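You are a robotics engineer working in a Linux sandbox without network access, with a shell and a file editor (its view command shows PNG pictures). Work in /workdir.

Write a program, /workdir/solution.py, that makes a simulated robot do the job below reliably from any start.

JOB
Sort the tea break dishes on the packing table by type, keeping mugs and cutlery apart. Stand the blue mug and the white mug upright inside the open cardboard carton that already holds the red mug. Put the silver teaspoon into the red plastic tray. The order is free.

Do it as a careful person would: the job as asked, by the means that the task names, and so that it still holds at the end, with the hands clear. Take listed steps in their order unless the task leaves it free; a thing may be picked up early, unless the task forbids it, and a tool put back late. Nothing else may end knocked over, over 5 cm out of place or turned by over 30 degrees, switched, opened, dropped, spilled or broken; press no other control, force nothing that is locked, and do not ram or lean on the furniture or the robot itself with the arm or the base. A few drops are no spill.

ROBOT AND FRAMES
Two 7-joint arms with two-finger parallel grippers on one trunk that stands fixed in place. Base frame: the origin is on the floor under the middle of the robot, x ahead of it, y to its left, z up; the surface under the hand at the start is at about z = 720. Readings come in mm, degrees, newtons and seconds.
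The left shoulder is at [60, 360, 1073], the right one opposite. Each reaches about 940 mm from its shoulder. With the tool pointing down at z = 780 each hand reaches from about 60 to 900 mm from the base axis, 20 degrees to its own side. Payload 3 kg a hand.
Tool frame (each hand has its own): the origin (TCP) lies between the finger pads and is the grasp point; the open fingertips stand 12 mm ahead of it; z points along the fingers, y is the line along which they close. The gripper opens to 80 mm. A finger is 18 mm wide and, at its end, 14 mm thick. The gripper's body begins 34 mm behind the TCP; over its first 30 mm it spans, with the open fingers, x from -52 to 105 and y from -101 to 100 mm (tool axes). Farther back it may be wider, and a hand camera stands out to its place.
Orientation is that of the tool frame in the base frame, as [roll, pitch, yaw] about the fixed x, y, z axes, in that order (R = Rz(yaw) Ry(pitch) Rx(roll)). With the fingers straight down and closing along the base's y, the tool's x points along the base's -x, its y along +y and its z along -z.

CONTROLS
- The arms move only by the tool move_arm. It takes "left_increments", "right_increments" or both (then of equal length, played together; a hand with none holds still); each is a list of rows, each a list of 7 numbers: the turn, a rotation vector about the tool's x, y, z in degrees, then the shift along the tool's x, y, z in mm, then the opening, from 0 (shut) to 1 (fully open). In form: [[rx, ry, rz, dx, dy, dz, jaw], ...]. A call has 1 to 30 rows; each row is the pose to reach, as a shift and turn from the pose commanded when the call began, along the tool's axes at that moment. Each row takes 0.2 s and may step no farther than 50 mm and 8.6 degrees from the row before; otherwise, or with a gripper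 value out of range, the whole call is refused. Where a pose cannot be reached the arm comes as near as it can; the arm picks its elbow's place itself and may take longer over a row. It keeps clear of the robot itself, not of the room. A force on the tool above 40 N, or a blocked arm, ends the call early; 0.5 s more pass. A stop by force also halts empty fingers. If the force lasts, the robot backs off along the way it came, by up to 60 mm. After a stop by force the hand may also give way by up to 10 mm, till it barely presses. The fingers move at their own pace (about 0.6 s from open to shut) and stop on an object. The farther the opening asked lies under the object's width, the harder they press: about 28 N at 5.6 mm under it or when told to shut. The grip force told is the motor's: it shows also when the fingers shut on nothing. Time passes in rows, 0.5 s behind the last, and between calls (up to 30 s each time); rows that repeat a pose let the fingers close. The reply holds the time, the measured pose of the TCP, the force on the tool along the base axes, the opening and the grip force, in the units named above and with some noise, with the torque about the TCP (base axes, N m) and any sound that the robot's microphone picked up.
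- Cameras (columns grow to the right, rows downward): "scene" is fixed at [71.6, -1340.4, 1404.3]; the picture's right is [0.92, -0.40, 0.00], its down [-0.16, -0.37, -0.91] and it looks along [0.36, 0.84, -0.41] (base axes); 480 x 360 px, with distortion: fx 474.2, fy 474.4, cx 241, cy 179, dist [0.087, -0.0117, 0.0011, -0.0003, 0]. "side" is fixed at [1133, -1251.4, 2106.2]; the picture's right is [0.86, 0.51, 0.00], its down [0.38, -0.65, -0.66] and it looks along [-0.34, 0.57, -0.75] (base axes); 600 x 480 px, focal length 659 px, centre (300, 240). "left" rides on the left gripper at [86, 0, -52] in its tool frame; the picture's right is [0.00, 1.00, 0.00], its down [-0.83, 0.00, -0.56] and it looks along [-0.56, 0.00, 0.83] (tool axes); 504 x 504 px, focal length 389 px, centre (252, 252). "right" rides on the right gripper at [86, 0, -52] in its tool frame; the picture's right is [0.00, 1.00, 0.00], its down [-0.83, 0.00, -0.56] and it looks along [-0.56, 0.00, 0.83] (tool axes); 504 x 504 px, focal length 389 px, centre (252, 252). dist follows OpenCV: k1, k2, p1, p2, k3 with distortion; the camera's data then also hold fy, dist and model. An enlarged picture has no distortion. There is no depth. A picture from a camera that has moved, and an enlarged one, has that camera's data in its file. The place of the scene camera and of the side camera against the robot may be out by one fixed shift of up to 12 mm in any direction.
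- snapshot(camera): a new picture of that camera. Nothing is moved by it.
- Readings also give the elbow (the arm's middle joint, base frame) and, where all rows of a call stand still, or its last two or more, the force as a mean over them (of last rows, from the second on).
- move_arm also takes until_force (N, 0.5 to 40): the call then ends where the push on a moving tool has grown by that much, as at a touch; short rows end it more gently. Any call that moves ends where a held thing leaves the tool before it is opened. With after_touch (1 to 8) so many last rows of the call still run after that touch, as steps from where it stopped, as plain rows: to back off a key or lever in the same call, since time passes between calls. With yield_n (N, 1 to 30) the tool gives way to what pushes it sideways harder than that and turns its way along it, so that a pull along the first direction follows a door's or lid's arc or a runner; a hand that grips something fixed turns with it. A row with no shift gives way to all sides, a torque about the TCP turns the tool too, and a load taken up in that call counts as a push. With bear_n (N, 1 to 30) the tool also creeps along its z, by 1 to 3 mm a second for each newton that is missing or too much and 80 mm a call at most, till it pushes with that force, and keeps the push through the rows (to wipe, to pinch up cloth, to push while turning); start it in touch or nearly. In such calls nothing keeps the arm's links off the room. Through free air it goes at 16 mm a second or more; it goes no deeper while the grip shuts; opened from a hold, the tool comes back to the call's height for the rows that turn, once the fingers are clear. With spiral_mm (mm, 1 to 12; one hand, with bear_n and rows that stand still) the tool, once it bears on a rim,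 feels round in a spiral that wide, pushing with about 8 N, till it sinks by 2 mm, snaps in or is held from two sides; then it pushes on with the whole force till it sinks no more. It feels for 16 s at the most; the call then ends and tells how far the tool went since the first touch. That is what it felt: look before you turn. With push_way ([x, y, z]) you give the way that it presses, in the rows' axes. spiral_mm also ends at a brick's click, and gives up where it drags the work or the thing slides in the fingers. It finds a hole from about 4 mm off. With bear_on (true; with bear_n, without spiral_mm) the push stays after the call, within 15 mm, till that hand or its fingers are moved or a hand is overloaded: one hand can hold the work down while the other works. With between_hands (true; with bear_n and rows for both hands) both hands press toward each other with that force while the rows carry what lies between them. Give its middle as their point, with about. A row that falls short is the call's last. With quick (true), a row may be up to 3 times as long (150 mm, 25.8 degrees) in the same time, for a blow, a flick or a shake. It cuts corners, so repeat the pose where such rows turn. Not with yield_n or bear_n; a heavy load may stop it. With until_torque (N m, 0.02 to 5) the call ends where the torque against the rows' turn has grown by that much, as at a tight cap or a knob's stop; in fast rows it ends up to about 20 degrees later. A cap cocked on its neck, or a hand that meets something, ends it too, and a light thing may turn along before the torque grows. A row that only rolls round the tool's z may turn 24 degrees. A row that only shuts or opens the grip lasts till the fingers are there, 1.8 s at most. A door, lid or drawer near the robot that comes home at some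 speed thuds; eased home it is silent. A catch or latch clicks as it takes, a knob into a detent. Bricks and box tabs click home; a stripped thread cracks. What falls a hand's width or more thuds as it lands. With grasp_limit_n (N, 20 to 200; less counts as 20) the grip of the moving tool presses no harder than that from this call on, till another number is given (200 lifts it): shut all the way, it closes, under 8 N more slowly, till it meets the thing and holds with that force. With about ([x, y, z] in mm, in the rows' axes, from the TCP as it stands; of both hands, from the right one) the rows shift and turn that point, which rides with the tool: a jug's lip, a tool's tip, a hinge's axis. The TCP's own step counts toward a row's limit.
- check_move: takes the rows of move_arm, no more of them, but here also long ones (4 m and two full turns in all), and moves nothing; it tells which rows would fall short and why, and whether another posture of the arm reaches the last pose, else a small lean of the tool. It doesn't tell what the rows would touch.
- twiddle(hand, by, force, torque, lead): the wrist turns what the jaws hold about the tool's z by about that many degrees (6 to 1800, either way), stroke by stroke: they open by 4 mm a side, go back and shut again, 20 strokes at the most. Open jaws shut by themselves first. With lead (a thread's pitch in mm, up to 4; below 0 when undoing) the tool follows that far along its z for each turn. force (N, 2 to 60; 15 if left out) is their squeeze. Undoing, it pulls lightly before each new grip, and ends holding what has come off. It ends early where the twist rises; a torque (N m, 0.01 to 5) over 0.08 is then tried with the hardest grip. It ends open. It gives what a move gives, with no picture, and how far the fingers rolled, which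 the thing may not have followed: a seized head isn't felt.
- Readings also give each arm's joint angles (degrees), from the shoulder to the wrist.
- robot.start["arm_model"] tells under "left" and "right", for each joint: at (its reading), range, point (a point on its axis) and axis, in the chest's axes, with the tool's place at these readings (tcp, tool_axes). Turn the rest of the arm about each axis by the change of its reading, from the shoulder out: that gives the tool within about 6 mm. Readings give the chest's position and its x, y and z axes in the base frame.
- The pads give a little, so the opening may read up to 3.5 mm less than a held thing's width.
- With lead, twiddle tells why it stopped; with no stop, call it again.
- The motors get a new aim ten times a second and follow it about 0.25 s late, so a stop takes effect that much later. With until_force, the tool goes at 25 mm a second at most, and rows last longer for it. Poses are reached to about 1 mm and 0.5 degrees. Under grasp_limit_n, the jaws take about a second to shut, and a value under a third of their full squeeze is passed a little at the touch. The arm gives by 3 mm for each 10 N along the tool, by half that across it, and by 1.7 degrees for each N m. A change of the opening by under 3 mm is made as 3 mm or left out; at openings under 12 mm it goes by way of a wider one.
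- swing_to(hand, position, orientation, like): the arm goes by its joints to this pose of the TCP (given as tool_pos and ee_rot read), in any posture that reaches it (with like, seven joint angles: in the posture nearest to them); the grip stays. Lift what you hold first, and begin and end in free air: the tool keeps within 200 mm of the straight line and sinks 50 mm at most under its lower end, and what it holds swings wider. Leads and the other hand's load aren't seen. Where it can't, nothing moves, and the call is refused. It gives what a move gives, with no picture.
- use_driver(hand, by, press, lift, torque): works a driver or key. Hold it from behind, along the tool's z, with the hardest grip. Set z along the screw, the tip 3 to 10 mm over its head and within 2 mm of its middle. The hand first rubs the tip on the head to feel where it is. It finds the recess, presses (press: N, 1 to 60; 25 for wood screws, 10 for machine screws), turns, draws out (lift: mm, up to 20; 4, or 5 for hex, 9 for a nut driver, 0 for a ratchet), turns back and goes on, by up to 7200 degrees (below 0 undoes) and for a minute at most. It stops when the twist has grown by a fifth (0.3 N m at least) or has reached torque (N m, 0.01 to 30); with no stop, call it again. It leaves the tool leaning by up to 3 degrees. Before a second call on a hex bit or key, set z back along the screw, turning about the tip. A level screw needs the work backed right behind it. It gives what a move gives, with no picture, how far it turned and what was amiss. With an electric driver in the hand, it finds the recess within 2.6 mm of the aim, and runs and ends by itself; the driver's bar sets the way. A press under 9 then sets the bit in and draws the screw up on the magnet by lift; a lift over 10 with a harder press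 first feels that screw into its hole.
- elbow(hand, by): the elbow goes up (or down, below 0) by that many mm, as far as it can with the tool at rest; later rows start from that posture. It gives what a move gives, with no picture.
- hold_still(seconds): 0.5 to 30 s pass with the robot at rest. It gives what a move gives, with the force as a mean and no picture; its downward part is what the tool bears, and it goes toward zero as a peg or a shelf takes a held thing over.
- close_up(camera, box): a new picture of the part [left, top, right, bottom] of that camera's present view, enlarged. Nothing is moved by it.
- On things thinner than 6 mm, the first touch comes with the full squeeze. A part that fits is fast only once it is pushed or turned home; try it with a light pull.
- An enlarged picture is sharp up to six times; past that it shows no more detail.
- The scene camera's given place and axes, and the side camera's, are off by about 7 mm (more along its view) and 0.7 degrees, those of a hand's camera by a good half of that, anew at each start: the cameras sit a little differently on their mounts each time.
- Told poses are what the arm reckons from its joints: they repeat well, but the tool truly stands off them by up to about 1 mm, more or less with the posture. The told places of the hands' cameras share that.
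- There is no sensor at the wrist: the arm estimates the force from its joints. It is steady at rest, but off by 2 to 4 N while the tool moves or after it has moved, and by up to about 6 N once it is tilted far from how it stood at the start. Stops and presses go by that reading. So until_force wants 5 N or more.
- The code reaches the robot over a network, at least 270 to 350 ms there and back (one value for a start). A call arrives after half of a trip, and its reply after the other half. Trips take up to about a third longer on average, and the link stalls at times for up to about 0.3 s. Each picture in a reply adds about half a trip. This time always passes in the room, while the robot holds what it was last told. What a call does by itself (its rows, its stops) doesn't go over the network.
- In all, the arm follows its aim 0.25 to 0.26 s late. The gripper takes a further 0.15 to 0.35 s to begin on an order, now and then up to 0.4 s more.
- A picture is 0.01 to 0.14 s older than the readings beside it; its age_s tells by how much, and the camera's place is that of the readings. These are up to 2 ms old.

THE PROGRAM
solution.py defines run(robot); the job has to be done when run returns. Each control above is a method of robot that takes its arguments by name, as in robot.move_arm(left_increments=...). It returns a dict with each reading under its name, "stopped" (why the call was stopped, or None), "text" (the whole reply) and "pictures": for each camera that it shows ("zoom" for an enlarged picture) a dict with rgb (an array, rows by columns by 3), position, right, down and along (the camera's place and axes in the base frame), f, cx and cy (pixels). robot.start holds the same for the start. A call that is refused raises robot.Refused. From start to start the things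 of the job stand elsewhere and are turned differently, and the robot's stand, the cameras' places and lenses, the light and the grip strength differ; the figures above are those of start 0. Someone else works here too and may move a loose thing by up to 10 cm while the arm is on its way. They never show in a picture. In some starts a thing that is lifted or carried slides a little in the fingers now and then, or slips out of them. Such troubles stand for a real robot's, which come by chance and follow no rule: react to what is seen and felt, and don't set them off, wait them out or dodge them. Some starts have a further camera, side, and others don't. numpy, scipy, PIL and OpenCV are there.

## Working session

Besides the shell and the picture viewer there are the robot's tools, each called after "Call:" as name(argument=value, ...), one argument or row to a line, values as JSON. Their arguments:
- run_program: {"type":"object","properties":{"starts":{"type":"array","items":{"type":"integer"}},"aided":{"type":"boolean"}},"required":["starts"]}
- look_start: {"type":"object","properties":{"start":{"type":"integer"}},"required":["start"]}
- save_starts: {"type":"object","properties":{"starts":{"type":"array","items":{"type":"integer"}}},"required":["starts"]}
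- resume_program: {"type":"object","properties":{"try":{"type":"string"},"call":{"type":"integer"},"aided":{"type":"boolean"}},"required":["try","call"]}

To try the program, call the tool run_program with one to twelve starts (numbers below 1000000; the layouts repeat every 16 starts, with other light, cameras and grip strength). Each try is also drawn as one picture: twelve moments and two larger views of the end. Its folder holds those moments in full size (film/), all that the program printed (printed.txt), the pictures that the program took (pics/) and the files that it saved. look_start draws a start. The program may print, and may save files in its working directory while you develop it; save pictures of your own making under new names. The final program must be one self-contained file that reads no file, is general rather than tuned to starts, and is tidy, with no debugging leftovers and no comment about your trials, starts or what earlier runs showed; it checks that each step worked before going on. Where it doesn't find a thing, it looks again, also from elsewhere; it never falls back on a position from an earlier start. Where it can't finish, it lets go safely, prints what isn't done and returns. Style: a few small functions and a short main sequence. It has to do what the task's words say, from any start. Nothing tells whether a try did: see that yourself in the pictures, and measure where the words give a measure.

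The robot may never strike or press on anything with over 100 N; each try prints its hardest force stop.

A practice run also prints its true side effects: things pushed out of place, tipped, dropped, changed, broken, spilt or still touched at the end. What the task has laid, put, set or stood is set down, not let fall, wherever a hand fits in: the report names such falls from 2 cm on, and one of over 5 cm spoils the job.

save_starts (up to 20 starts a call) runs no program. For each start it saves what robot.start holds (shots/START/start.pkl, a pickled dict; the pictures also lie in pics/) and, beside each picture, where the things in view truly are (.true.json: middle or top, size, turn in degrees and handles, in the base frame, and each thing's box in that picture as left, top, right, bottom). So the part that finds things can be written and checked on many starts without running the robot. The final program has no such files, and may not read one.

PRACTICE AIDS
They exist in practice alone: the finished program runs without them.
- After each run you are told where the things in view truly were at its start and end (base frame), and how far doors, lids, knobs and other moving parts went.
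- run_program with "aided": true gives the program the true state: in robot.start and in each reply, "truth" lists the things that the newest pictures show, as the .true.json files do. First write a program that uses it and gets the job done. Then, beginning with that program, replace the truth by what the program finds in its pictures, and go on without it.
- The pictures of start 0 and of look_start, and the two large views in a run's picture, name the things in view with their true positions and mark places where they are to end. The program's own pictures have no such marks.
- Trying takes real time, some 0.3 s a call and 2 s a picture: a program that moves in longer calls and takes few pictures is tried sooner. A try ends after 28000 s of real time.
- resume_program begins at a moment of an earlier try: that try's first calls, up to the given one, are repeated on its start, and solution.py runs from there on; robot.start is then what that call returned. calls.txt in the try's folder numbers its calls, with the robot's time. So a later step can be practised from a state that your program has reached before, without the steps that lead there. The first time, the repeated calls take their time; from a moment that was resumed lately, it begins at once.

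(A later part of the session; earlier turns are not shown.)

View /workdir/tmp/side_0.png

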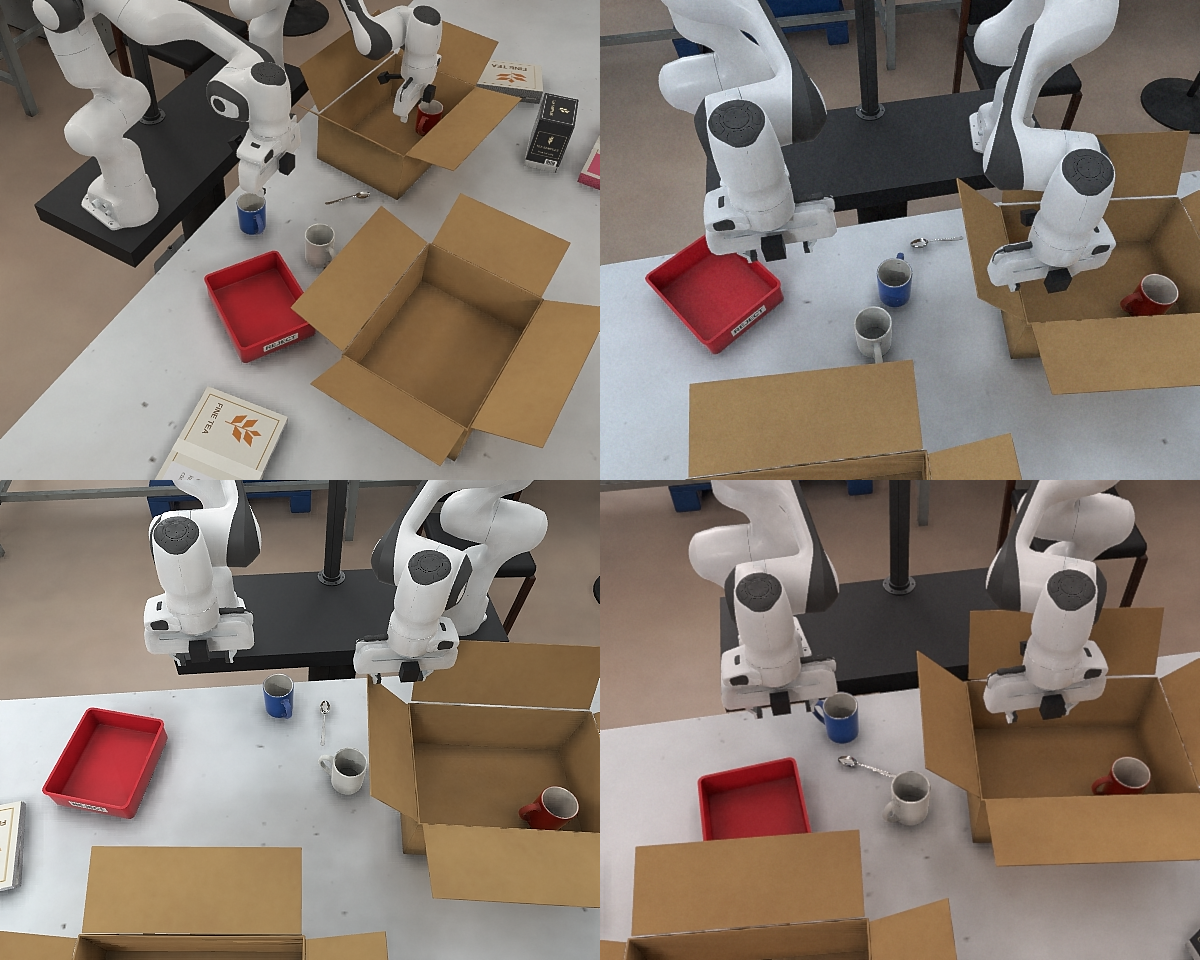

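View /workdir/tmp/side_1.png

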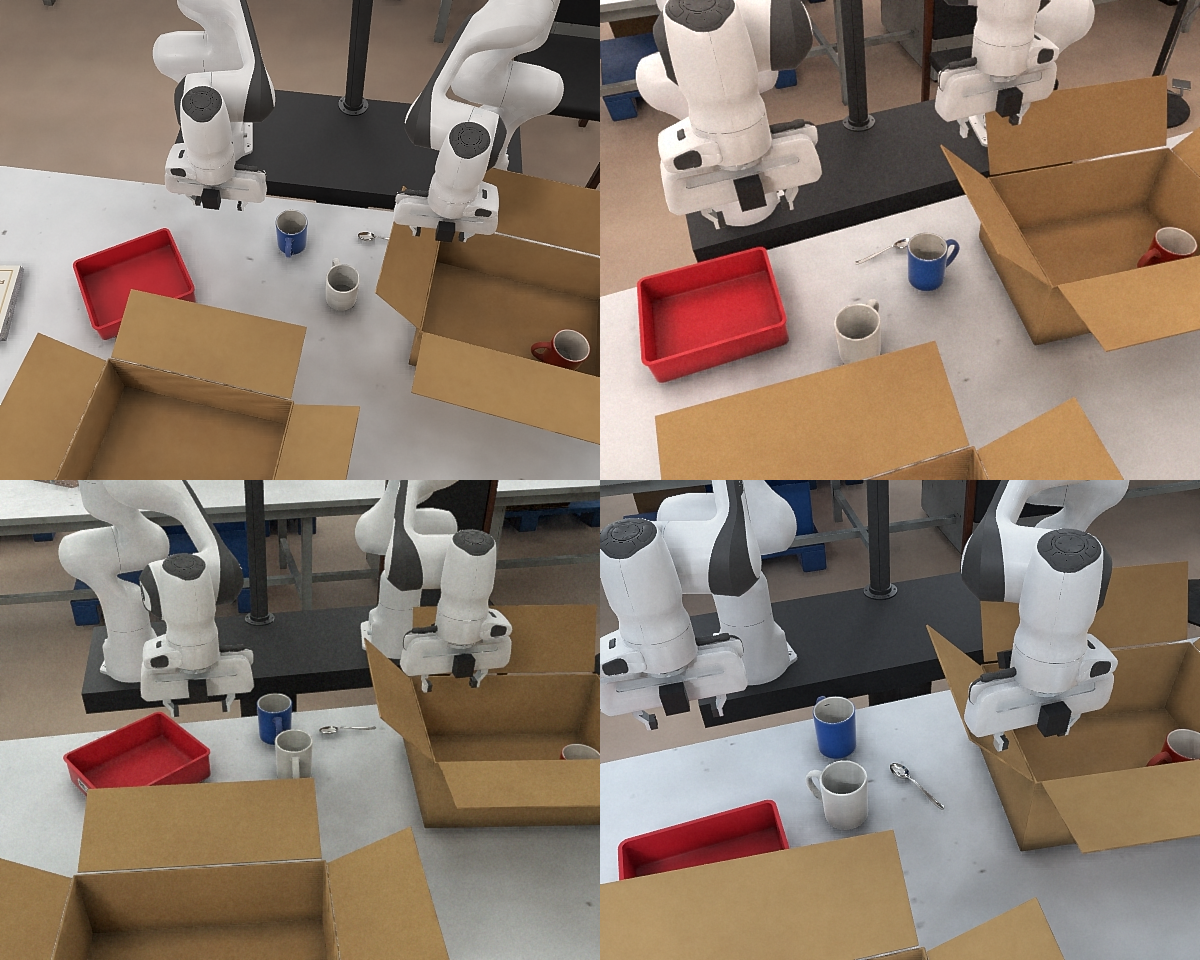

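View /workdir/tmp/side_2.png

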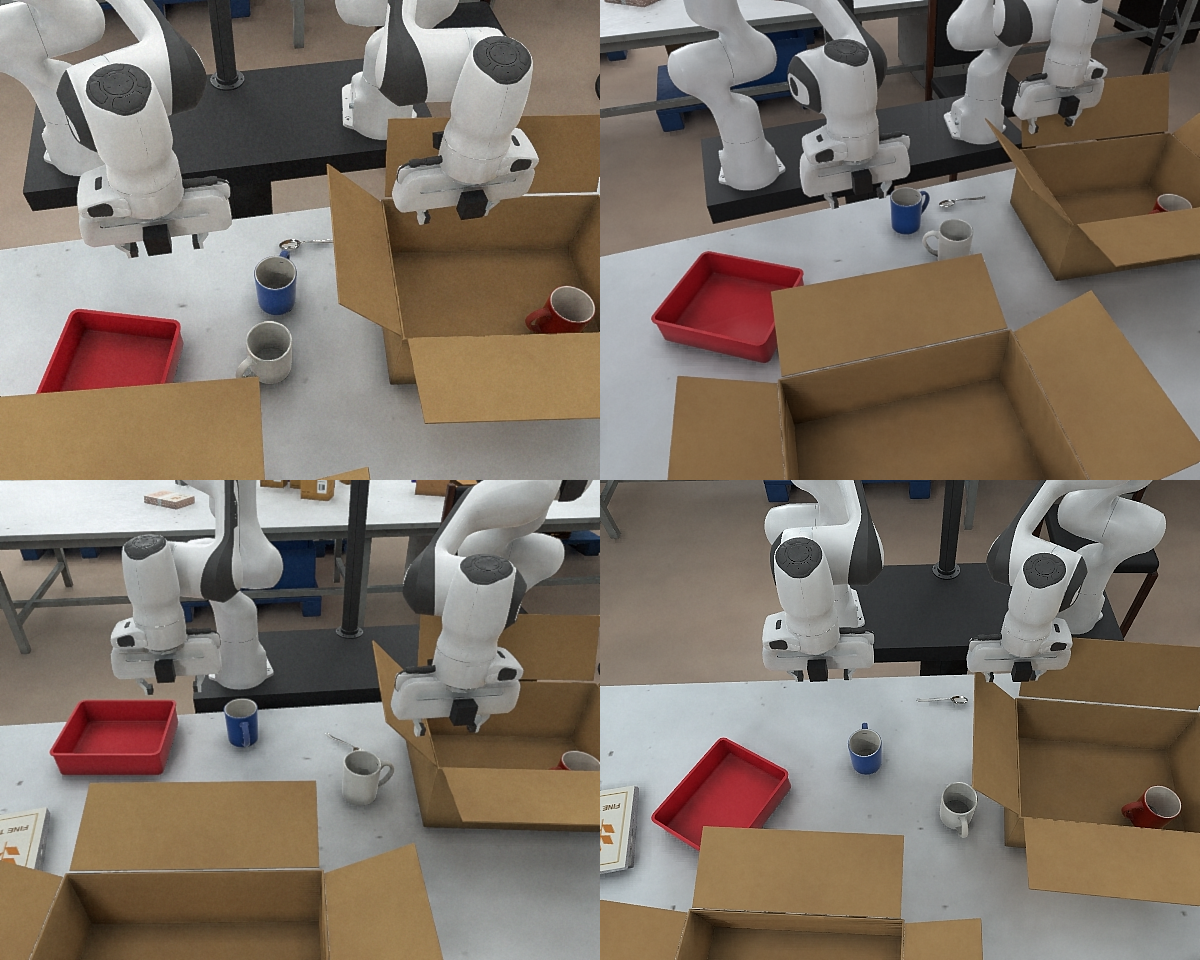

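View /workdir/tmp/side_3.png

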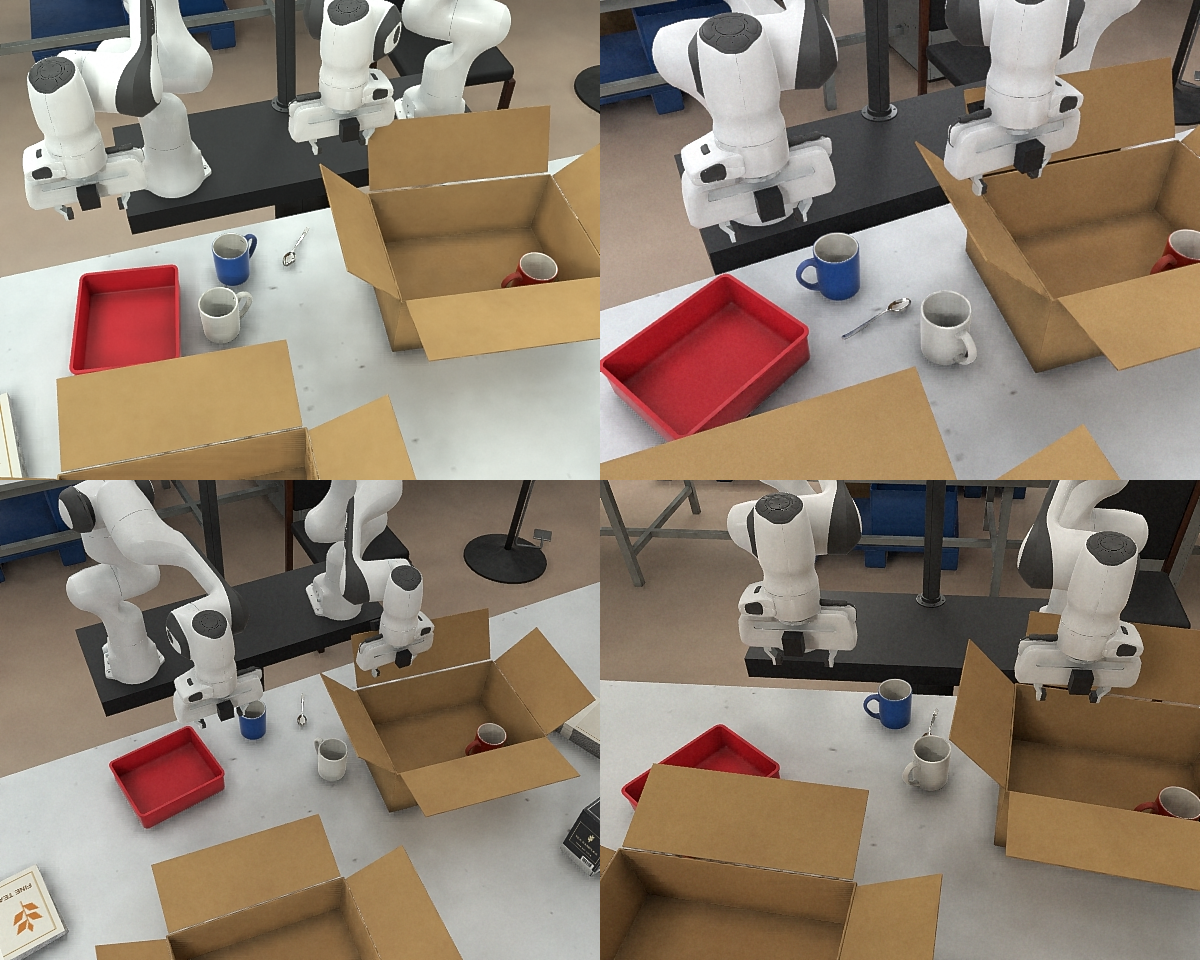

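View /workdir/tmp/scene_0.png

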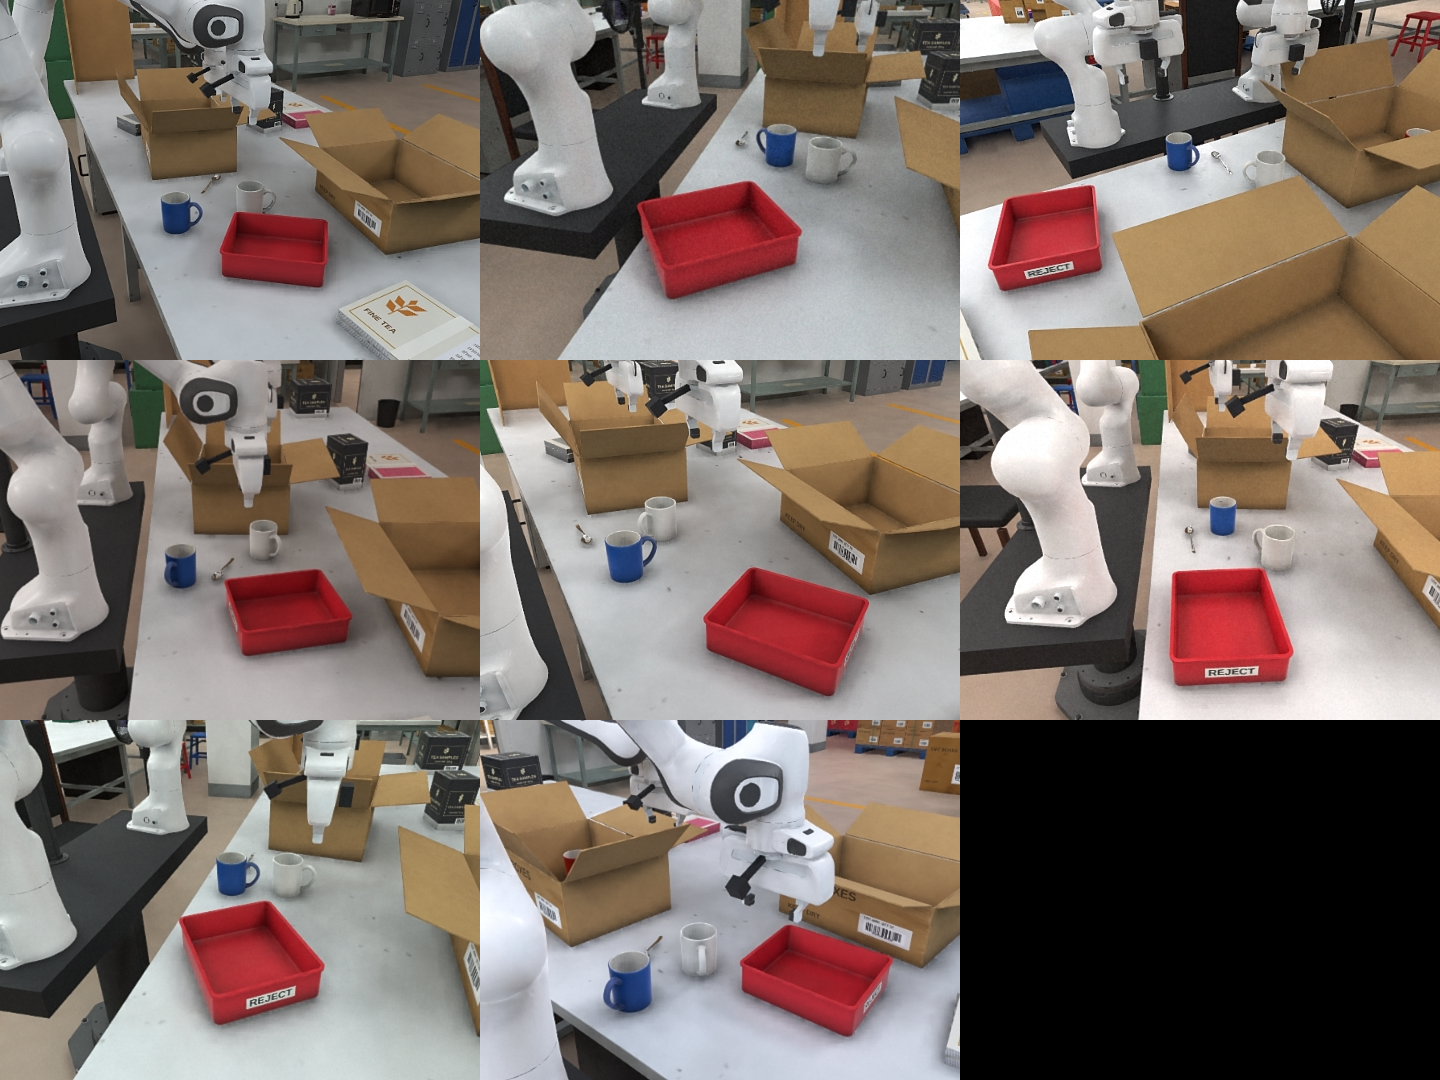

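```bash
cd /workdir; cat > tmp/tr.py <<'E'
import json,glob,pickle,sys
def things(s):
    out={}
    for f in sorted(glob.glob(f'/workdir/shots/{s}/pics/*.true.json')):
        for t in json.load(open(f))['things']:
            k=(t['name'],tuple(t.get('centre',t.get('top'))))
            out[k]=t
    return list(out.values())
if __name__=='__main__':
  for s in sys.argv[1:]:
    st=pickle.load(open(f'/workdir/shots/{s}/start.pkl','rb'))
    print('==',s,'L',st['left_tool_pos'],st['left_ee_rot'],'R',st['right_tool_pos'],st['right_ee_rot'],list(st['pictures']),'chest',st['chest position'], st['pictures']['scene']['position'])
    for t in sorted(things(s),key=lambda t:t['name']):
        if 'flap' in t['name']: print('  ',t['name'],t['centre'],'piv',t['pivot'],'h',t['handles'],t['now'])
        elif 'top' in t: pass
        else: print('  ',t['name'],t['centre'],t['size'],t['yaw'],t.get('handles',''))
E
python3 tmp/tr.py 0 1 2 3 4 5 6 7 8 9 10 11 12 13 14 15
```

```text
== 0 L [656.5, 175.4, 980.8] [-180.0, 0.1, -180.0] R [527.4, -341.1, 1068.7] [180.0, 0.0, 180.0] ['scene', 'right', 'left', 'side'] chest [-0.1, -0.1, 1073.1] [   71.6 -1340.4  1404.3]
   mug [392.0, -235.0, 767.0] [116.0, 78.0, 95.0] -36.0 [[436.0, -266.0, 775.0]]
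   mug [615.0, -240.0, 767.0] [116.0, 78.0, 95.0] -27.0 [[663.0, -264.0, 775.0]]
   mug [636.0, 402.0, 771.0] [116.0, 78.0, 95.0] -90.0 [[636.0, 348.0, 779.0]]
   reject tray [563.0, -469.0, 755.0] [200.0, 240.0, 70.0] 57.0 
   shallow carton first long flap [780.0, -353.0, 897.0] piv [851.0, -359.0, 874.0] h [[722.0, -348.0, 918.0]] 160.6
   teaspoon [562.0, 6.0, 727.0] [140.0, 29.0, 14.0] 45.0 [[548.0, -8.0, 727.0]]
   wide carton [570.0, 308.0, 805.0] [420.0, 300.0, 170.0] -98.0 
   wide carton first end flap [607.0, 569.0, 941.0] piv [599.0, 516.0, 890.0] h [[613.0, 613.0, 984.0]] 135.3
   wide carton first long flap [383.0, 334.0, 957.0] piv [421.0, 329.0, 894.0] h [[352.0, 339.0, 1011.0]] 120.1
   wide carton second end flap [533.0, 47.0, 941.0] piv [541.0, 100.0, 890.0] h [[527.0, 3.0, 984.0]] 135.3
   wide carton second long flap [791.0, 277.0, 904.0] piv [719.0, 287.0, 894.0] h [[852.0, 268.0, 914.0]] 170.7
== 1 L [657.2, 178.8, 996.9] [-180.0, 0.0, -180.0] R [548.7, -262.6, 1063.8] [-180.0, 0.0, 180.0] ['scene', 'right', 'left', 'side'] chest [-0.1, 0.1, 1073.0] [  554.7 -1026.7  1187. ]
   mug [461.0, -44.0, 767.0] [116.0, 78.0, 95.0] 156.0 [[412.0, -22.0, 775.0]]
   mug [608.0, -120.0, 767.0] [116.0, 78.0, 95.0] 0.0 [[661.0, -120.0, 775.0]]
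   mug [636.0, 489.0, 771.0] [116.0, 78.0, 95.0] -90.0 [[636.0, 435.0, 779.0]]
   reject tray [400.0, -456.0, 755.0] [200.0, 240.0, 70.0] 125.0 
   shallow carton first end flap [1023.0, -21.0, 905.0] piv [1017.0, -86.0, 870.0] h [[1028.0, 33.0, 935.0]] 150.4
   shallow carton first long flap [780.0, -266.0, 897.0] piv [851.0, -272.0, 874.0] h [[722.0, -261.0, 918.0]] 160.6
   teaspoon [350.0, 85.0, 727.0] [140.0, 29.0, 14.0] -90.0 [[350.0, 104.0, 727.0]]
   wide carton [570.0, 395.0, 805.0] [420.0, 300.0, 170.0] -98.0 
   wide carton first long flap [383.0, 421.0, 957.0] piv [422.0, 416.0, 894.0] h [[352.0, 426.0, 1011.0]] 120.1
   wide carton second end flap [533.0, 133.0, 941.0] piv [541.0, 187.0, 890.0] h [[527.0, 90.0, 984.0]] 135.3
   wide carton second long flap [791.0, 364.0, 904.0] piv [719.0, 374.0, 894.0] h [[852.0, 355.0, 914.0]] 170.7
== 2 L [482.6, 50.1, 1002.9] [180.0, 0.0, -180.0] R [452.4, -347.1, 1062.3] [-180.0, 0.0, 180.0] ['scene', 'right', 'left', 'side'] chest [0.1, -0.2, 1073.0] [1279.2 -716.5 1349.6]
   mug [353.0, -196.0, 767.0] [116.0, 78.0, 95.0] 20.0 [[403.0, -178.0, 775.0]]
   mug [567.0, -66.0, 767.0] [116.0, 78.0, 95.0] -117.0 [[543.0, -114.0, 775.0]]
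   reject tray [494.0, -623.0, 755.0] [200.0, 240.0, 70.0] 74.0 
   shallow carton first long flap [857.0, -381.0, 897.0] piv [928.0, -387.0, 874.0] h [[799.0, -376.0, 918.0]] 160.6
   teaspoon [400.0, -87.0, 727.0] [140.0, 29.0, 14.0] 170.0 [[419.0, -90.0, 727.0]]
   wide carton [647.0, 280.0, 805.0] [420.0, 300.0, 170.0] -98.0 
   wide carton first long flap [460.0, 306.0, 957.0] piv [498.0, 301.0, 894.0] h [[429.0, 311.0, 1011.0]] 120.1
   wide carton second end flap [610.0, 19.0, 941.0] piv [618.0, 72.0, 890.0] h [[604.0, -25.0, 984.0]] 135.3
   wide carton second long flap [868.0, 249.0, 904.0] piv [796.0, 259.0, 894.0] h [[929.0, 240.0, 914.0]] 170.7
== 3 L [573.0, 115.9, 1051.1] [180.0, 0.0, -180.0] R [457.1, -326.8, 1014.0] [-180.0, 0.0, 180.0] ['scene', 'right', 'left', 'side'] chest [-0.1, -0.0, 1073.1] [  327.3 -1311.5  1420.5]
   mug [294.0, -232.0, 767.0] [116.0, 78.0, 95.0] -121.0 [[266.0, -278.0, 775.0]]
   mug [549.0, -116.0, 767.0] [116.0, 78.0, 95.0] -58.0 [[578.0, -162.0, 775.0]]
   mug [586.0, 335.0, 771.0] [116.0, 78.0, 95.0] -90.0 [[586.0, 281.0, 779.0]]
   reject tray [537.0, -421.0, 755.0] [200.0, 240.0, 70.0] -85.0 
   shallow carton first long flap [730.0, -420.0, 897.0] piv [800.0, -426.0, 874.0] h [[672.0, -415.0, 918.0]] 160.6
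   teaspoon [418.0, -176.0, 727.0] [140.0, 29.0, 14.0] -118.0 [[427.0, -159.0, 727.0]]
   wide carton [520.0, 241.0, 805.0] [420.0, 300.0, 170.0] -98.0 
   wide carton first end flap [557.0, 502.0, 941.0] piv [549.0, 449.0, 890.0] h [[563.0, 546.0, 984.0]] 135.3
   wide carton first long flap [333.0, 267.0, 957.0] piv [372.0, 262.0, 894.0] h [[302.0, 272.0, 1011.0]] 120.1
   wide carton second end flap [483.0, -21.0, 941.0] piv [491.0, 33.0, 890.0] h [[477.0, -64.0, 984.0]] 135.3
   wide carton second long flap [741.0, 210.0, 904.0] piv [669.0, 220.0, 894.0] h [[802.0, 201.0, 914.0]] 170.7
== 4 L [478.6, 225.0, 1029.4] [180.0, 0.0, 179.9] R [486.5, -235.1, 1055.5] [-180.0, -0.1, 179.9] ['scene', 'right', 'left', 'side'] chest [0.1, -0.0, 1073.1] [  108.8 -1031.8  1322.4]
   mug [362.0, -108.0, 767.0] [116.0, 78.0, 95.0] 1.0 [[415.0, -106.0, 775.0]]
   mug [470.0, 30.0, 767.0] [116.0, 78.0, 95.0] -159.0 [[420.0, 11.0, 775.0]]
   mug [586.0, 534.0, 771.0] [116.0, 78.0, 95.0] -90.0 [[586.0, 480.0, 779.0]]
   reject tray [540.0, -464.0, 755.0] [200.0, 240.0, 70.0] 34.0 
   shallow carton first long flap [730.0, -221.0, 897.0] piv [801.0, -227.0, 874.0] h [[672.0, -216.0, 918.0]] 160.6
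   teaspoon [300.0, 130.0, 727.0] [140.0, 29.0, 14.0] -90.0 [[300.0, 149.0, 727.0]]
   wide carton [520.0, 440.0, 805.0] [420.0, 300.0, 170.0] -98.0 
   wide carton first long flap [333.0, 466.0, 957.0] piv [372.0, 461.0, 894.0] h [[302.0, 471.0, 1011.0]] 120.1
   wide carton second end flap [483.0, 178.0, 941.0] piv [491.0, 232.0, 890.0] h [[477.0, 135.0, 984.0]] 135.3
   wide carton second long flap [741.0, 409.0, 904.0] piv [669.0, 419.0, 894.0] h [[802.0, 400.0, 914.0]] 170.7
== 5 L [407.2, 53.7, 1070.2] [180.0, 0.0, -180.0] R [475.2, -363.2, 1073.3] [180.0, 0.0, 180.0] ['scene', 'right', 'left', 'side'] chest [-0.1, -0.1, 1073.0] [ 274.5 -987.2 1263.6]
   mug [407.0, -37.0, 767.0] [116.0, 78.0, 95.0] 96.0 [[402.0, 16.0, 775.0]]
   mug [515.0, -230.0, 767.0] [116.0, 78.0, 95.0] 134.0 [[477.0, -192.0, 775.0]]
   reject tray [359.0, -475.0, 755.0] [200.0, 240.0, 70.0] -1.0 
   shallow carton first long flap [730.0, -369.0, 897.0] piv [801.0, -375.0, 874.0] h [[672.0, -364.0, 918.0]] 160.6
   teaspoon [310.0, -110.0, 727.0] [140.0, 29.0, 14.0] 94.0 [[311.0, -129.0, 727.0]]
   wide carton [520.0, 292.0, 805.0] [420.0, 300.0, 170.0] -98.0 
   wide carton first long flap [333.0, 318.0, 957.0] piv [371.0, 313.0, 894.0] h [[302.0, 323.0, 1011.0]] 120.1
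   wide carton second end flap [483.0, 31.0, 941.0] piv [491.0, 84.0, 890.0] h [[477.0, -13.0, 984.0]] 135.3
   wide carton second long flap [741.0, 261.0, 904.0] piv [669.0, 271.0, 894.0] h [[802.0, 252.0, 914.0]] 170.7
== 6 L [630.4, 286.3, 991.1] [180.0, 0.0, 180.0] R [605.2, -189.0, 972.3] [-180.0, 0.0, 179.9] ['scene', 'right', 'left', 'side'] chest [-0.0, -0.1, 1072.8] [ 608.1 -907.  1227.7]
   mug [408.0, -26.0, 767.0] [116.0, 78.0, 95.0] 1.0 [[461.0, -24.0, 775.0]]
   mug [553.0, -5.0, 767.0] [116.0, 78.0, 95.0] -6.0 [[606.0, -10.0, 775.0]]
   mug [686.0, 552.0, 771.0] [116.0, 78.0, 95.0] -90.0 [[686.0, 498.0, 779.0]]
   reject tray [493.0, -335.0, 755.0] [200.0, 240.0, 70.0] 33.0 
   shallow carton first long flap [830.0, -203.0, 897.0] piv [901.0, -209.0, 874.0] h [[772.0, -198.0, 918.0]] 160.6
   teaspoon [400.0, 148.0, 727.0] [140.0, 29.0, 14.0] -90.0 [[400.0, 167.0, 727.0]]
   wide carton [620.0, 458.0, 805.0] [420.0, 300.0, 170.0] -98.0 
   wide carton first end flap [657.0, 719.0, 941.0] piv [649.0, 666.0, 890.0] h [[663.0, 763.0, 984.0]] 135.3
   wide carton first long flap [433.0, 484.0, 957.0] piv [472.0, 479.0, 894.0] h [[402.0, 489.0, 1011.0]] 120.1
   wide carton second end flap [583.0, 196.0, 941.0] piv [591.0, 250.0, 890.0] h [[577.0, 153.0, 984.0]] 135.3
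   wide carton second long flap [841.0, 427.0, 904.0] piv [769.0, 437.0, 894.0] h [[902.0, 418.0, 914.0]] 170.7
== 7 L [671.5, -22.8, 979.0] [180.0, 0.0, -180.0] R [463.1, -486.8, 967.8] [180.0, 0.0, 180.0] ['scene', 'right', 'left', 'side'] chest [-0.1, 0.1, 1073.0] [-140.8 -885.  1334. ]
   mug [330.0, -247.0, 767.0] [116.0, 78.0, 95.0] -168.0 [[278.0, -258.0, 775.0]]
   mug [508.0, -281.0, 767.0] [116.0, 78.0, 95.0] -132.0 [[472.0, -321.0, 775.0]]
   mug [636.0, 311.0, 771.0] [116.0, 78.0, 95.0] -90.0 [[636.0, 257.0, 779.0]]
   reject tray [615.0, -503.0, 755.0] [200.0, 240.0, 70.0] 3.0 
   shallow carton first end flap [1023.0, -199.0, 905.0] piv [1017.0, -264.0, 870.0] h [[1028.0, -145.0, 935.0]] 150.4
   shallow carton first long flap [780.0, -444.0, 897.0] piv [851.0, -450.0, 874.0] h [[722.0, -439.0, 918.0]] 160.6
   teaspoon [501.0, -130.0, 727.0] [140.0, 29.0, 14.0] -156.0 [[519.0, -122.0, 727.0]]
   wide carton [570.0, 217.0, 805.0] [420.0, 300.0, 170.0] -98.0 
   wide carton first long flap [383.0, 243.0, 957.0] piv [421.0, 238.0, 894.0] h [[352.0, 248.0, 1011.0]] 120.1
   wide carton second end flap [533.0, -44.0, 941.0] piv [541.0, 9.0, 890.0] h [[527.0, -88.0, 984.0]] 135.3
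   wide carton second long flap [791.0, 186.0, 904.0] piv [719.0, 196.0, 894.0] h [[852.0, 177.0, 914.0]] 170.7
== 8 L [608.9, 301.4, 1031.7] [-180.0, 0.0, 180.0] R [610.3, -138.4, 1047.9] [-180.0, 0.0, 180.0] ['scene', 'right', 'left', 'side'] chest [0.1, 0.1, 1073.0] [ 932.3  128.8 2267. ]
   mug [509.0, 37.0, 767.0] [116.0, 78.0, 95.0] 155.0 [[460.0, 59.0, 775.0]]
   mug [675.0, -18.0, 767.0] [116.0, 78.0, 95.0] -56.0 [[705.0, -62.0, 775.0]]
   mug [686.0, 527.0, 771.0] [116.0, 78.0, 95.0] -90.0 [[686.0, 473.0, 779.0]]
   reject tray [671.0, -287.0, 755.0] [200.0, 240.0, 70.0] -107.0 
   shallow carton first long flap [830.0, -228.0, 897.0] piv [901.0, -234.0, 874.0] h [[772.0, -223.0, 918.0]] 160.6
   teaspoon [400.0, 123.0, 727.0] [140.0, 29.0, 14.0] -90.0 [[400.0, 142.0, 727.0]]
   wide carton [620.0, 433.0, 805.0] [420.0, 300.0, 170.0] -98.0 
   wide carton first end flap [657.0, 694.0, 941.0] piv [649.0, 641.0, 890.0] h [[663.0, 738.0, 984.0]] 135.3
   wide carton first long flap [433.0, 459.0, 957.0] piv [472.0, 454.0, 894.0] h [[402.0, 464.0, 1011.0]] 120.1
   wide carton second end flap [583.0, 171.0, 941.0] piv [591.0, 225.0, 890.0] h [[577.0, 128.0, 984.0]] 135.3
   wide carton second long flap [841.0, 402.0, 904.0] piv [769.0, 412.0, 894.0] h [[902.0, 393.0, 914.0]] 170.7
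== 9 L [467.1, 314.9, 997.4] [179.9, 0.0, 179.9] R [565.8, -171.1, 984.7] [-180.0, 0.1, -179.9] ['scene', 'right', 'left', 'side'] chest [0.1, 0.0, 1072.9] [  240.3 -1385.1  1337.8]
   mug [384.0, 8.0, 767.0] [116.0, 78.0, 95.0] 109.0 [[367.0, 59.0, 775.0]]
   mug [538.0, 41.0, 767.0] [116.0, 78.0, 95.0] -114.0 [[516.0, -8.0, 775.0]]
   mug [636.0, 575.0, 771.0] [116.0, 78.0, 95.0] -90.0 [[636.0, 521.0, 779.0]]
   reject tray [548.0, -452.0, 755.0] [200.0, 240.0, 70.0] -34.0 
   shallow carton first long flap [780.0, -180.0, 897.0] piv [851.0, -186.0, 874.0] h [[722.0, -175.0, 918.0]] 160.6
   teaspoon [350.0, 171.0, 727.0] [140.0, 29.0, 14.0] -90.0 [[350.0, 190.0, 727.0]]
   wide carton [570.0, 481.0, 805.0] [420.0, 300.0, 170.0] -98.0 
   wide carton first long flap [383.0, 507.0, 957.0] piv [421.0, 502.0, 894.0] h [[352.0, 512.0, 1011.0]] 120.1
   wide carton second end flap [533.0, 220.0, 941.0] piv [541.0, 273.0, 890.0] h [[527.0, 176.0, 984.0]] 135.3
   wide carton second long flap [791.0, 450.0, 904.0] piv [719.0, 460.0, 894.0] h [[852.0, 441.0, 914.0]] 170.7
== 10 L [643.3, 4.3, 994.1] [180.0, 0.0, 180.0] R [440.7, -483.1, 972.3] [-179.9, 0.1, -180.0] ['scene', 'right', 'left', 'side'] chest [0.0, 0.0, 1073.0] [  125.5 -1158.9  1212.2]
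   mug [335.0, -356.0, 767.0] [116.0, 78.0, 95.0] 9.0 [[388.0, -348.0, 775.0]]
   mug [530.0, -88.0, 767.0] [116.0, 78.0, 95.0] 99.0 [[522.0, -35.0, 775.0]]
   mug [586.0, 331.0, 771.0] [116.0, 78.0, 95.0] -90.0 [[586.0, 277.0, 779.0]]
   reject tray [321.0, -655.0, 755.0] [200.0, 240.0, 70.0] -6.0 
   shallow carton first end flap [973.0, -179.0, 905.0] piv [967.0, -244.0, 870.0] h [[978.0, -125.0, 935.0]] 150.4
   shallow carton first long flap [730.0, -424.0, 897.0] piv [801.0, -430.0, 874.0] h [[672.0, -419.0, 918.0]] 160.6
   teaspoon [375.0, -106.0, 727.0] [140.0, 29.0, 14.0] 38.0 [[360.0, -118.0, 727.0]]
   wide carton [520.0, 237.0, 805.0] [420.0, 300.0, 170.0] -98.0 
   wide carton first long flap [333.0, 263.0, 957.0] piv [371.0, 258.0, 894.0] h [[302.0, 268.0, 1011.0]] 120.1
   wide carton second end flap [483.0, -24.0, 941.0] piv [491.0, 29.0, 890.0] h [[477.0, -68.0, 984.0]] 135.3
   wide carton second long flap [741.0, 206.0, 904.0] piv [669.0, 216.0, 894.0] h [[802.0, 197.0, 914.0]] 170.7
== 11 L [481.8, 59.9, 1004.3] [-180.0, 0.0, -180.0] R [518.0, -328.5, 1072.7] [-180.0, 0.0, -180.0] ['scene', 'right', 'left', 'side'] chest [0.2, -0.1, 1072.9] [   97.4 -1477.9  1431.6]
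   mug [504.0, -263.0, 767.0] [116.0, 78.0, 95.0] -179.0 [[451.0, -264.0, 775.0]]
   mug [691.0, -51.0, 767.0] [116.0, 78.0, 95.0] 6.0 [[744.0, -46.0, 775.0]]
   reject tray [632.0, -591.0, 755.0] [200.0, 240.0, 70.0] -121.0 
   shallow carton first long flap [845.0, -381.0, 897.0] piv [916.0, -387.0, 874.0] h [[787.0, -376.0, 918.0]] 160.6
   teaspoon [342.0, -57.0, 727.0] [140.0, 29.0, 14.0] 85.0 [[340.0, -76.0, 727.0]]
   wide carton [635.0, 280.0, 805.0] [420.0, 300.0, 170.0] -98.0 
   wide carton first long flap [448.0, 306.0, 957.0] piv [486.0, 301.0, 894.0] h [[417.0, 311.0, 1011.0]] 120.1
   wide carton second end flap [598.0, 19.0, 941.0] piv [606.0, 72.0, 890.0] h [[592.0, -25.0, 984.0]] 135.3
   wide carton second long flap [856.0, 249.0, 904.0] piv [784.0, 259.0, 894.0] h [[917.0, 240.0, 914.0]] 170.7
== 12 L [407.2, -48.8, 1057.6] [180.0, 0.0, 180.0] R [439.5, -522.6, 1045.7] [180.0, 0.0, -180.0] ['scene', 'right', 'left', 'side'] chest [0.2, -0.1, 1073.0] [1018.7 -842.4 1314.3]
   mug [383.0, -269.0, 767.0] [116.0, 78.0, 95.0] 120.0 [[356.0, -222.0, 775.0]]
   mug [529.0, -323.0, 767.0] [116.0, 78.0, 95.0] 107.0 [[513.0, -272.0, 775.0]]
   reject tray [494.0, -522.0, 755.0] [200.0, 240.0, 70.0] 81.0 
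   shallow carton first long flap [780.0, -449.0, 897.0] piv [851.0, -455.0, 874.0] h [[722.0, -444.0, 918.0]] 160.6
   teaspoon [357.0, -123.0, 727.0] [140.0, 29.0, 14.0] -39.0 [[342.0, -111.0, 727.0]]
   wide carton [570.0, 212.0, 805.0] [420.0, 300.0, 170.0] -98.0 
   wide carton first long flap [383.0, 238.0, 957.0] piv [421.0, 233.0, 894.0] h [[352.0, 243.0, 1011.0]] 120.1
   wide carton second end flap [533.0, -49.0, 941.0] piv [541.0, 4.0, 890.0] h [[527.0, -93.0, 984.0]] 135.3
== 13 L [479.6, -72.4, 992.8] [-180.0, 0.0, 180.0] R [397.9, -414.5, 969.4] [180.0, 0.0, -180.0] ['scene', 'right', 'left', 'side'] chest [0.1, -0.1, 1073.2] [  -71.6 -1015.   1184.9]
   mug [327.0, -315.0, 767.0] [116.0, 78.0, 95.0] -90.0 [[328.0, -369.0, 775.0]]
   mug [549.0, -191.0, 767.0] [116.0, 78.0, 95.0] 7.0 [[602.0, -185.0, 775.0]]
   mug [586.0, 236.0, 771.0] [116.0, 78.0, 95.0] -90.0 [[586.0, 182.0, 779.0]]
   reject tray [422.0, -545.0, 755.0] [200.0, 240.0, 70.0] -154.0 
   shallow carton first long flap [730.0, -519.0, 897.0] piv [801.0, -525.0, 874.0] h [[672.0, -514.0, 918.0]] 160.6
   teaspoon [431.0, -269.0, 727.0] [140.0, 29.0, 14.0] 99.0 [[434.0, -288.0, 727.0]]
   wide carton [520.0, 142.0, 805.0] [420.0, 300.0, 170.0] -98.0 
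   wide carton first long flap [333.0, 168.0, 957.0] piv [371.0, 163.0, 894.0] h [[302.0, 173.0, 1011.0]] 120.1
   wide carton second end flap [483.0, -119.0, 941.0] piv [491.0, -66.0, 890.0] h [[477.0, -163.0, 984.0]] 135.3
   wide carton second long flap [741.0, 111.0, 904.0] piv [669.0, 121.0, 894.0] h [[802.0, 102.0, 914.0]] 170.7
== 14 L [616.9, 204.4, 1015.2] [-180.0, 0.0, -180.0] R [633.6, -262.6, 1058.8] [180.0, 0.0, -179.9] ['scene', 'right', 'left', 'side'] chest [0.0, 0.3, 1072.9] [1220.5 -620.5 1288.3]
   mug [415.0, -114.0, 767.0] [116.0, 78.0, 95.0] 171.0 [[362.0, -106.0, 775.0]]
   mug [642.0, 21.0, 767.0] [116.0, 78.0, 95.0] -168.0 [[589.0, 10.0, 775.0]]
   mug [793.0, 424.0, 771.0] [116.0, 78.0, 95.0] -90.0 [[793.0, 370.0, 779.0]]
   reject tray [515.0, -396.0, 755.0] [200.0, 240.0, 70.0] -171.0 
   shallow carton first long flap [937.0, -331.0, 897.0] piv [1008.0, -337.0, 874.0] h [[879.0, -326.0, 918.0]] 160.6
   teaspoon [423.0, 46.0, 727.0] [140.0, 29.0, 14.0] -27.0 [[406.0, 55.0, 727.0]]
   wide carton [727.0, 330.0, 805.0] [420.0, 300.0, 170.0] -98.0 
   wide carton first end flap [764.0, 591.0, 941.0] piv [756.0, 538.0, 890.0] h [[770.0, 635.0, 984.0]] 135.3
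   wide carton first long flap [540.0, 356.0, 957.0] piv [578.0, 351.0, 894.0] h [[509.0, 361.0, 1011.0]] 120.1
   wide carton second end flap [690.0, 69.0, 941.0] piv [698.0, 122.0, 890.0] h [[684.0, 25.0, 984.0]] 135.3
   wide carton second long flap [948.0, 299.0, 904.0] piv [876.0, 309.0, 894.0] h [[1009.0, 290.0, 914.0]] 170.7
== 15 L [551.9, 253.5, 1000.7] [-180.0, 0.0, 180.0] R [521.0, -225.4, 1031.9] [180.0, 0.1, 180.0] ['scene', 'right', 'left', 'side'] chest [0.1, -0.0, 1073.1] [1241.7 -660.7 1347.2]
   mug [352.0, -89.0, 767.0] [116.0, 78.0, 95.0] -75.0 [[365.0, -141.0, 775.0]]
   mug [539.0, 5.0, 767.0] [116.0, 78.0, 95.0] -47.0 [[576.0, -34.0, 775.0]]
   mug [636.0, 470.0, 771.0] [116.0, 78.0, 95.0] -90.0 [[636.0, 416.0, 779.0]]
   reject tray [616.0, -444.0, 755.0] [200.0, 240.0, 70.0] 55.0 
   shallow carton first long flap [780.0, -285.0, 897.0] piv [851.0, -291.0, 874.0] h [[722.0, -280.0, 918.0]] 160.6
   teaspoon [374.0, 16.0, 727.0] [140.0, 29.0, 14.0] -11.0 [[355.0, 19.0, 727.0]]
   wide carton [570.0, 376.0, 805.0] [420.0, 300.0, 170.0] -98.0 
   wide carton first end flap [607.0, 637.0, 941.0] piv [599.0, 584.0, 890.0] h [[613.0, 681.0, 984.0]] 135.3
   wide carton first long flap [383.0, 402.0, 957.0] piv [422.0, 397.0, 894.0] h [[352.0, 407.0, 1011.0]] 120.1
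   wide carton second end flap [533.0, 114.0, 941.0] piv [541.0, 168.0, 890.0] h [[527.0, 71.0, 984.0]] 135.3
   wide carton second long flap [791.0, 345.0, 904.0] piv [719.0, 355.0, 894.0] h [[852.0, 336.0, 914.0]] 170.7
```

```bash
cd /workdir; cat > solution.py <<'E'
import numpy as np, pickle, time, os
from scipy.spatial.transform import Rotation as Rot
def pose(r,h):
    return np.array(r[h+'_tool_pos']), Rot.from_euler('xyz',r[h+'_ee_rot'],degrees=True)
def rows(r,h,p,R,n,jaw=1):
    p0,R0=pose(r,h)
    rv=(R0.inv()*R).as_rotvec(degrees=True); d=R0.inv().apply(p-p0)
    return [list(map(float,[*(rv*(i+1)/n),*(d*(i+1)/n),jaw])) for i in range(n)]
def nrows(r,h,p,R):
    p0,R0=pose(r,h)
    return int(max(np.linalg.norm(p-p0)/40,np.degrees((R0.inv()*R).magnitude())/7))+1
def tool(yaw,pitch):
    return Rot.from_euler('z',yaw,degrees=True)*Rot.from_euler('y',pitch,degrees=True)*Rot.from_euler('xyz',[180,0,180],degrees=True)
def run(robot):
    log=[robot.start]; r=robot.start
    print(os.getcwd(), [a for a in dir(robot) if not a.startswith('_')])
    def both(pl,Rl,pr,Rr):
        nonlocal r
        n=max(nrows(r,'left',pl,Rl),nrows(r,'right',pr,Rr))
        t=time.time()
        r=robot.move_arm(left_increments=rows(r,'left',pl,Rl,n),right_increments=rows(r,'right',pr,Rr,n))
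        print(time.time()-t,list(r['pictures']),r['text']); log.append(r)
    pl,Rl=pose(r,'left'); pr,Rr=pose(r,'right')
    both(np.r_[pl[:2],1200],Rl,np.r_[pr[:2],1200],Rr)
    A=np.array
    both(A([450,330,1380]),tool(0,20),A([400,-330,1380]),tool(0,20))
    both(A([450,400,1380]),tool(0,0),A([400,-100,1300]),tool(0,30))
    s=robot.close_up(camera='right',box=[126,126,378,378]); log.append(s); print(s['text'],{k:(v.shape if k=='rgb' else v) for k,v in s['pictures']['zoom'].items()})
    s=robot.snapshot(camera='left'); log.append(s); print(s['text'],list(s))
    s=robot.check_move(right_increments=[[0,0,0,-300,0,0,1],[0,0,0,-600,0,0,1]]); print(s)
    pickle.dump(log,open('log.pkl','wb'))
E
```

```text
(no output)
```

Call:
run_program(
  starts=[0],
  aided=true,
)

```text
start 0: the program ran to its end; ended at 8 s after 6 calls; force stops 0; side effects: none; picture: runs/002_start0/film.png
truly, at the start (base frame, mm): mug middle [392.0, -235.0, 767.0], turned -36.0 degrees; open carton top [570.0, 308.0, 724.0], turned -98.0 degrees; mug middle [615.0, -240.0, 767.0], turned -27.0 degrees; teaspoon middle [562.0, 6.0, 727.0], turned 45.0 degrees; reject tray top [563.0, -469.0, 724.0], turned 57.0 degrees; wide carton second end flap middle [533.0, 47.0, 941.0], turned to 135.3 degrees (shut 0.0, open 120.0); wide carton second long flap middle [791.0, 277.0, 904.0], turned to 170.7 degrees (shut 0.0, open 120.0); wide carton middle [570.0, 308.0, 805.0], turned -98.0 degrees; shallow carton first long flap middle [780.0, -353.0, 897.0], turned to 160.6 degrees (shut 0.0, open 120.0); wide carton first long flap middle [383.0, 334.0, 957.0], turned to 120.1 degrees (shut 0.0, open 120.0); mug middle [636.0, 402.0, 771.0], turned -90.0 degrees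; reject tray middle [563.0, -469.0, 755.0], turned 57.0 degrees; wide carton first end flap middle [607.0, 569.0, 941.0], turned to 135.3 degrees (shut 0.0, open 120.0)
truly, at the end (base frame, mm): mug middle [392.0, -235.0, 767.0], turned -36.0 degrees; open carton top [570.0, 308.0, 724.0], turned -98.0 degrees; mug middle [615.0, -240.0, 767.0], turned -27.0 degrees; teaspoon middle [562.0, 6.0, 727.0], turned 45.0 degrees; reject tray top [563.0, -469.0, 724.0], turned 57.0 degrees; wide carton second end flap middle [533.0, 47.0, 941.0], turned to 135.3 degrees (shut 0.0, open 120.0); wide carton first long flap middle [383.0, 334.0, 957.0], turned to 120.1 degrees (shut 0.0, open 120.0)
truly, parts that move: wide carton second end flap turns from 0 (shut) to 120 (open) degrees: 135.3 at the start, 135.3 to 135.3 on the way, 135.3 at the end; wide carton second long flap turns from 0 (shut) to 120 (open) degrees: 170.7 at the start, 170.7 to 170.7 on the way, 170.7 at the end; shallow carton first long flap turns from 0 (shut) to 120 (open) degrees: 160.6 at the start, 160.6 to 160.6 on the way, 160.6 at the end; wide carton first long flap turns from 0 (shut) to 120 (open) degrees: 120.1 at the start, 120.1 to 120.1 on the way, 120.1 at the end; wide carton first end flap turns from 0 (shut) to 120 (open) degrees: 135.3 at the start, 135.3 to 135.3 on the way, 135.3 at the end
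21.4, -4.8, 94.4, -1.9, 107.3, -4.0]
left_elbow: [21.3, 367.9, 1397.0]
right_tool_pos: [399.5, -100.0, 1300.4]
right_ee_rot: [-179.9, -30.2, 179.9]
right_force: [3.4, 0.7, -0.2]
right_torque: [-0.03, 0.16, 0.01]
right_grip_width: 80.1
right_gripper_force: 0.0
right_joint angles: [11.4, -3.8, 16.7, 87.5, 17.3, 122.3, 33.7]
right_elbow: [111.8, -325.1, 1393.9]
left joints allow a turn about the tool's z of: [270.0, -130.0]
right joints allow a turn about the tool's z of: [80.0, -240.0]
chest position: [-0.1, -0.4, 1073.1]
chest axes: [[1.0, 0.0001, 0.0], [-0.0001, 1.0, 0.0003], [0.0, -0.0003, 1.0]]
2.00 times; it has an f, cx and cy of its own {'position': array([ 350. ,  -99. , 1388.1]), 'right': array([-7.e-04,  1.e+00,  1.e-04]), 'down': array([9.975e-01, 7.000e-04, 7.050e-02]), 'along': array([ 7.050e-02,  2.000e-04, -9.975e-01]), 'f': 777.7, 'cx': 252.0, 'cy': 252.0, 'age_s': 0.027, 'rgb': (504, 504, 3)}
taken ['stopped', 'text', 'taken', 'truth', 'pictures']
{'stopped': None, 'text': 'right hand would fall short: row 1, 2 (row 1: the arm is stretched; short by 27.0 mm and 0.0 degrees; no clear posture reaches the last pose from here)', 'right hand would fall short': 'row 1, 2 (row 1: the arm is stretched; short by 27.0 mm and 0.0 degrees; no clear posture reaches the last pose from here)', 'truth': [{'name': 'mug', 'centre': [392.0, -235.0, 767.0], 'size': [116.0, 78.0, 95.0], 'yaw': -36.0, 'tilt': 0, 'foot_top_z': [720.0, 815.0], 'handles': [[436.0, -266.0, 775.0]]}, {'name': 'open carton', 'top': [570.0, 308.0, 724.0], 'size': [412.0, 292.0], 'yaw': -98.0}, {'name': 'mug', 'centre': [615.0, -240.0, 767.0], 'size': [116.0, 78.0, 95.0], 'yaw': -27.0, 'tilt': 0, 'foot_top_z': [720.0, 815.0], 'handles': [[663.0, -264.0, 775.0]]}, {'name': 'teaspoon', 'centre': [562.0,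 6.0, 727.0], 'size': [140.0, 29.0, 14.0], 'yaw': 45.0, 'tilt': 0, 'foot_top_z': [720.0, 734.0], 'handles': [[548.0, -8.0, 727.0]]}, {'name': 'reject tray', 'top': [563.0, -469.0, 724.0], 'size': [194.0, 234.0], 'yaw': 57.0}, {'name': 'wide carton second end flap', 'centre': [533.0, 47.0, 941.0], 'handles': [[527.0, 3.0, 984.0]], 'moves': 'turns', 'axis': [0.99, -0.14, 0.0], 'pivot': [541.0, 100.0, 890.0], 'now': 135.3, 'shut_open': [0.0, 120.0]}, {'name': 'wide carton first long flap', 'centre': [383.0, 334.0, 957.0], 'handles': [[352.0, 339.0, 1011.0]], 'moves': 'turns', 'axis': [-0.14, -0.99, 0.0], 'pivot': [421.0, 329.0, 894.0], 'now': 120.1, 'shut_open': [0.0, 120.0]}], 'pictures': {}}
```

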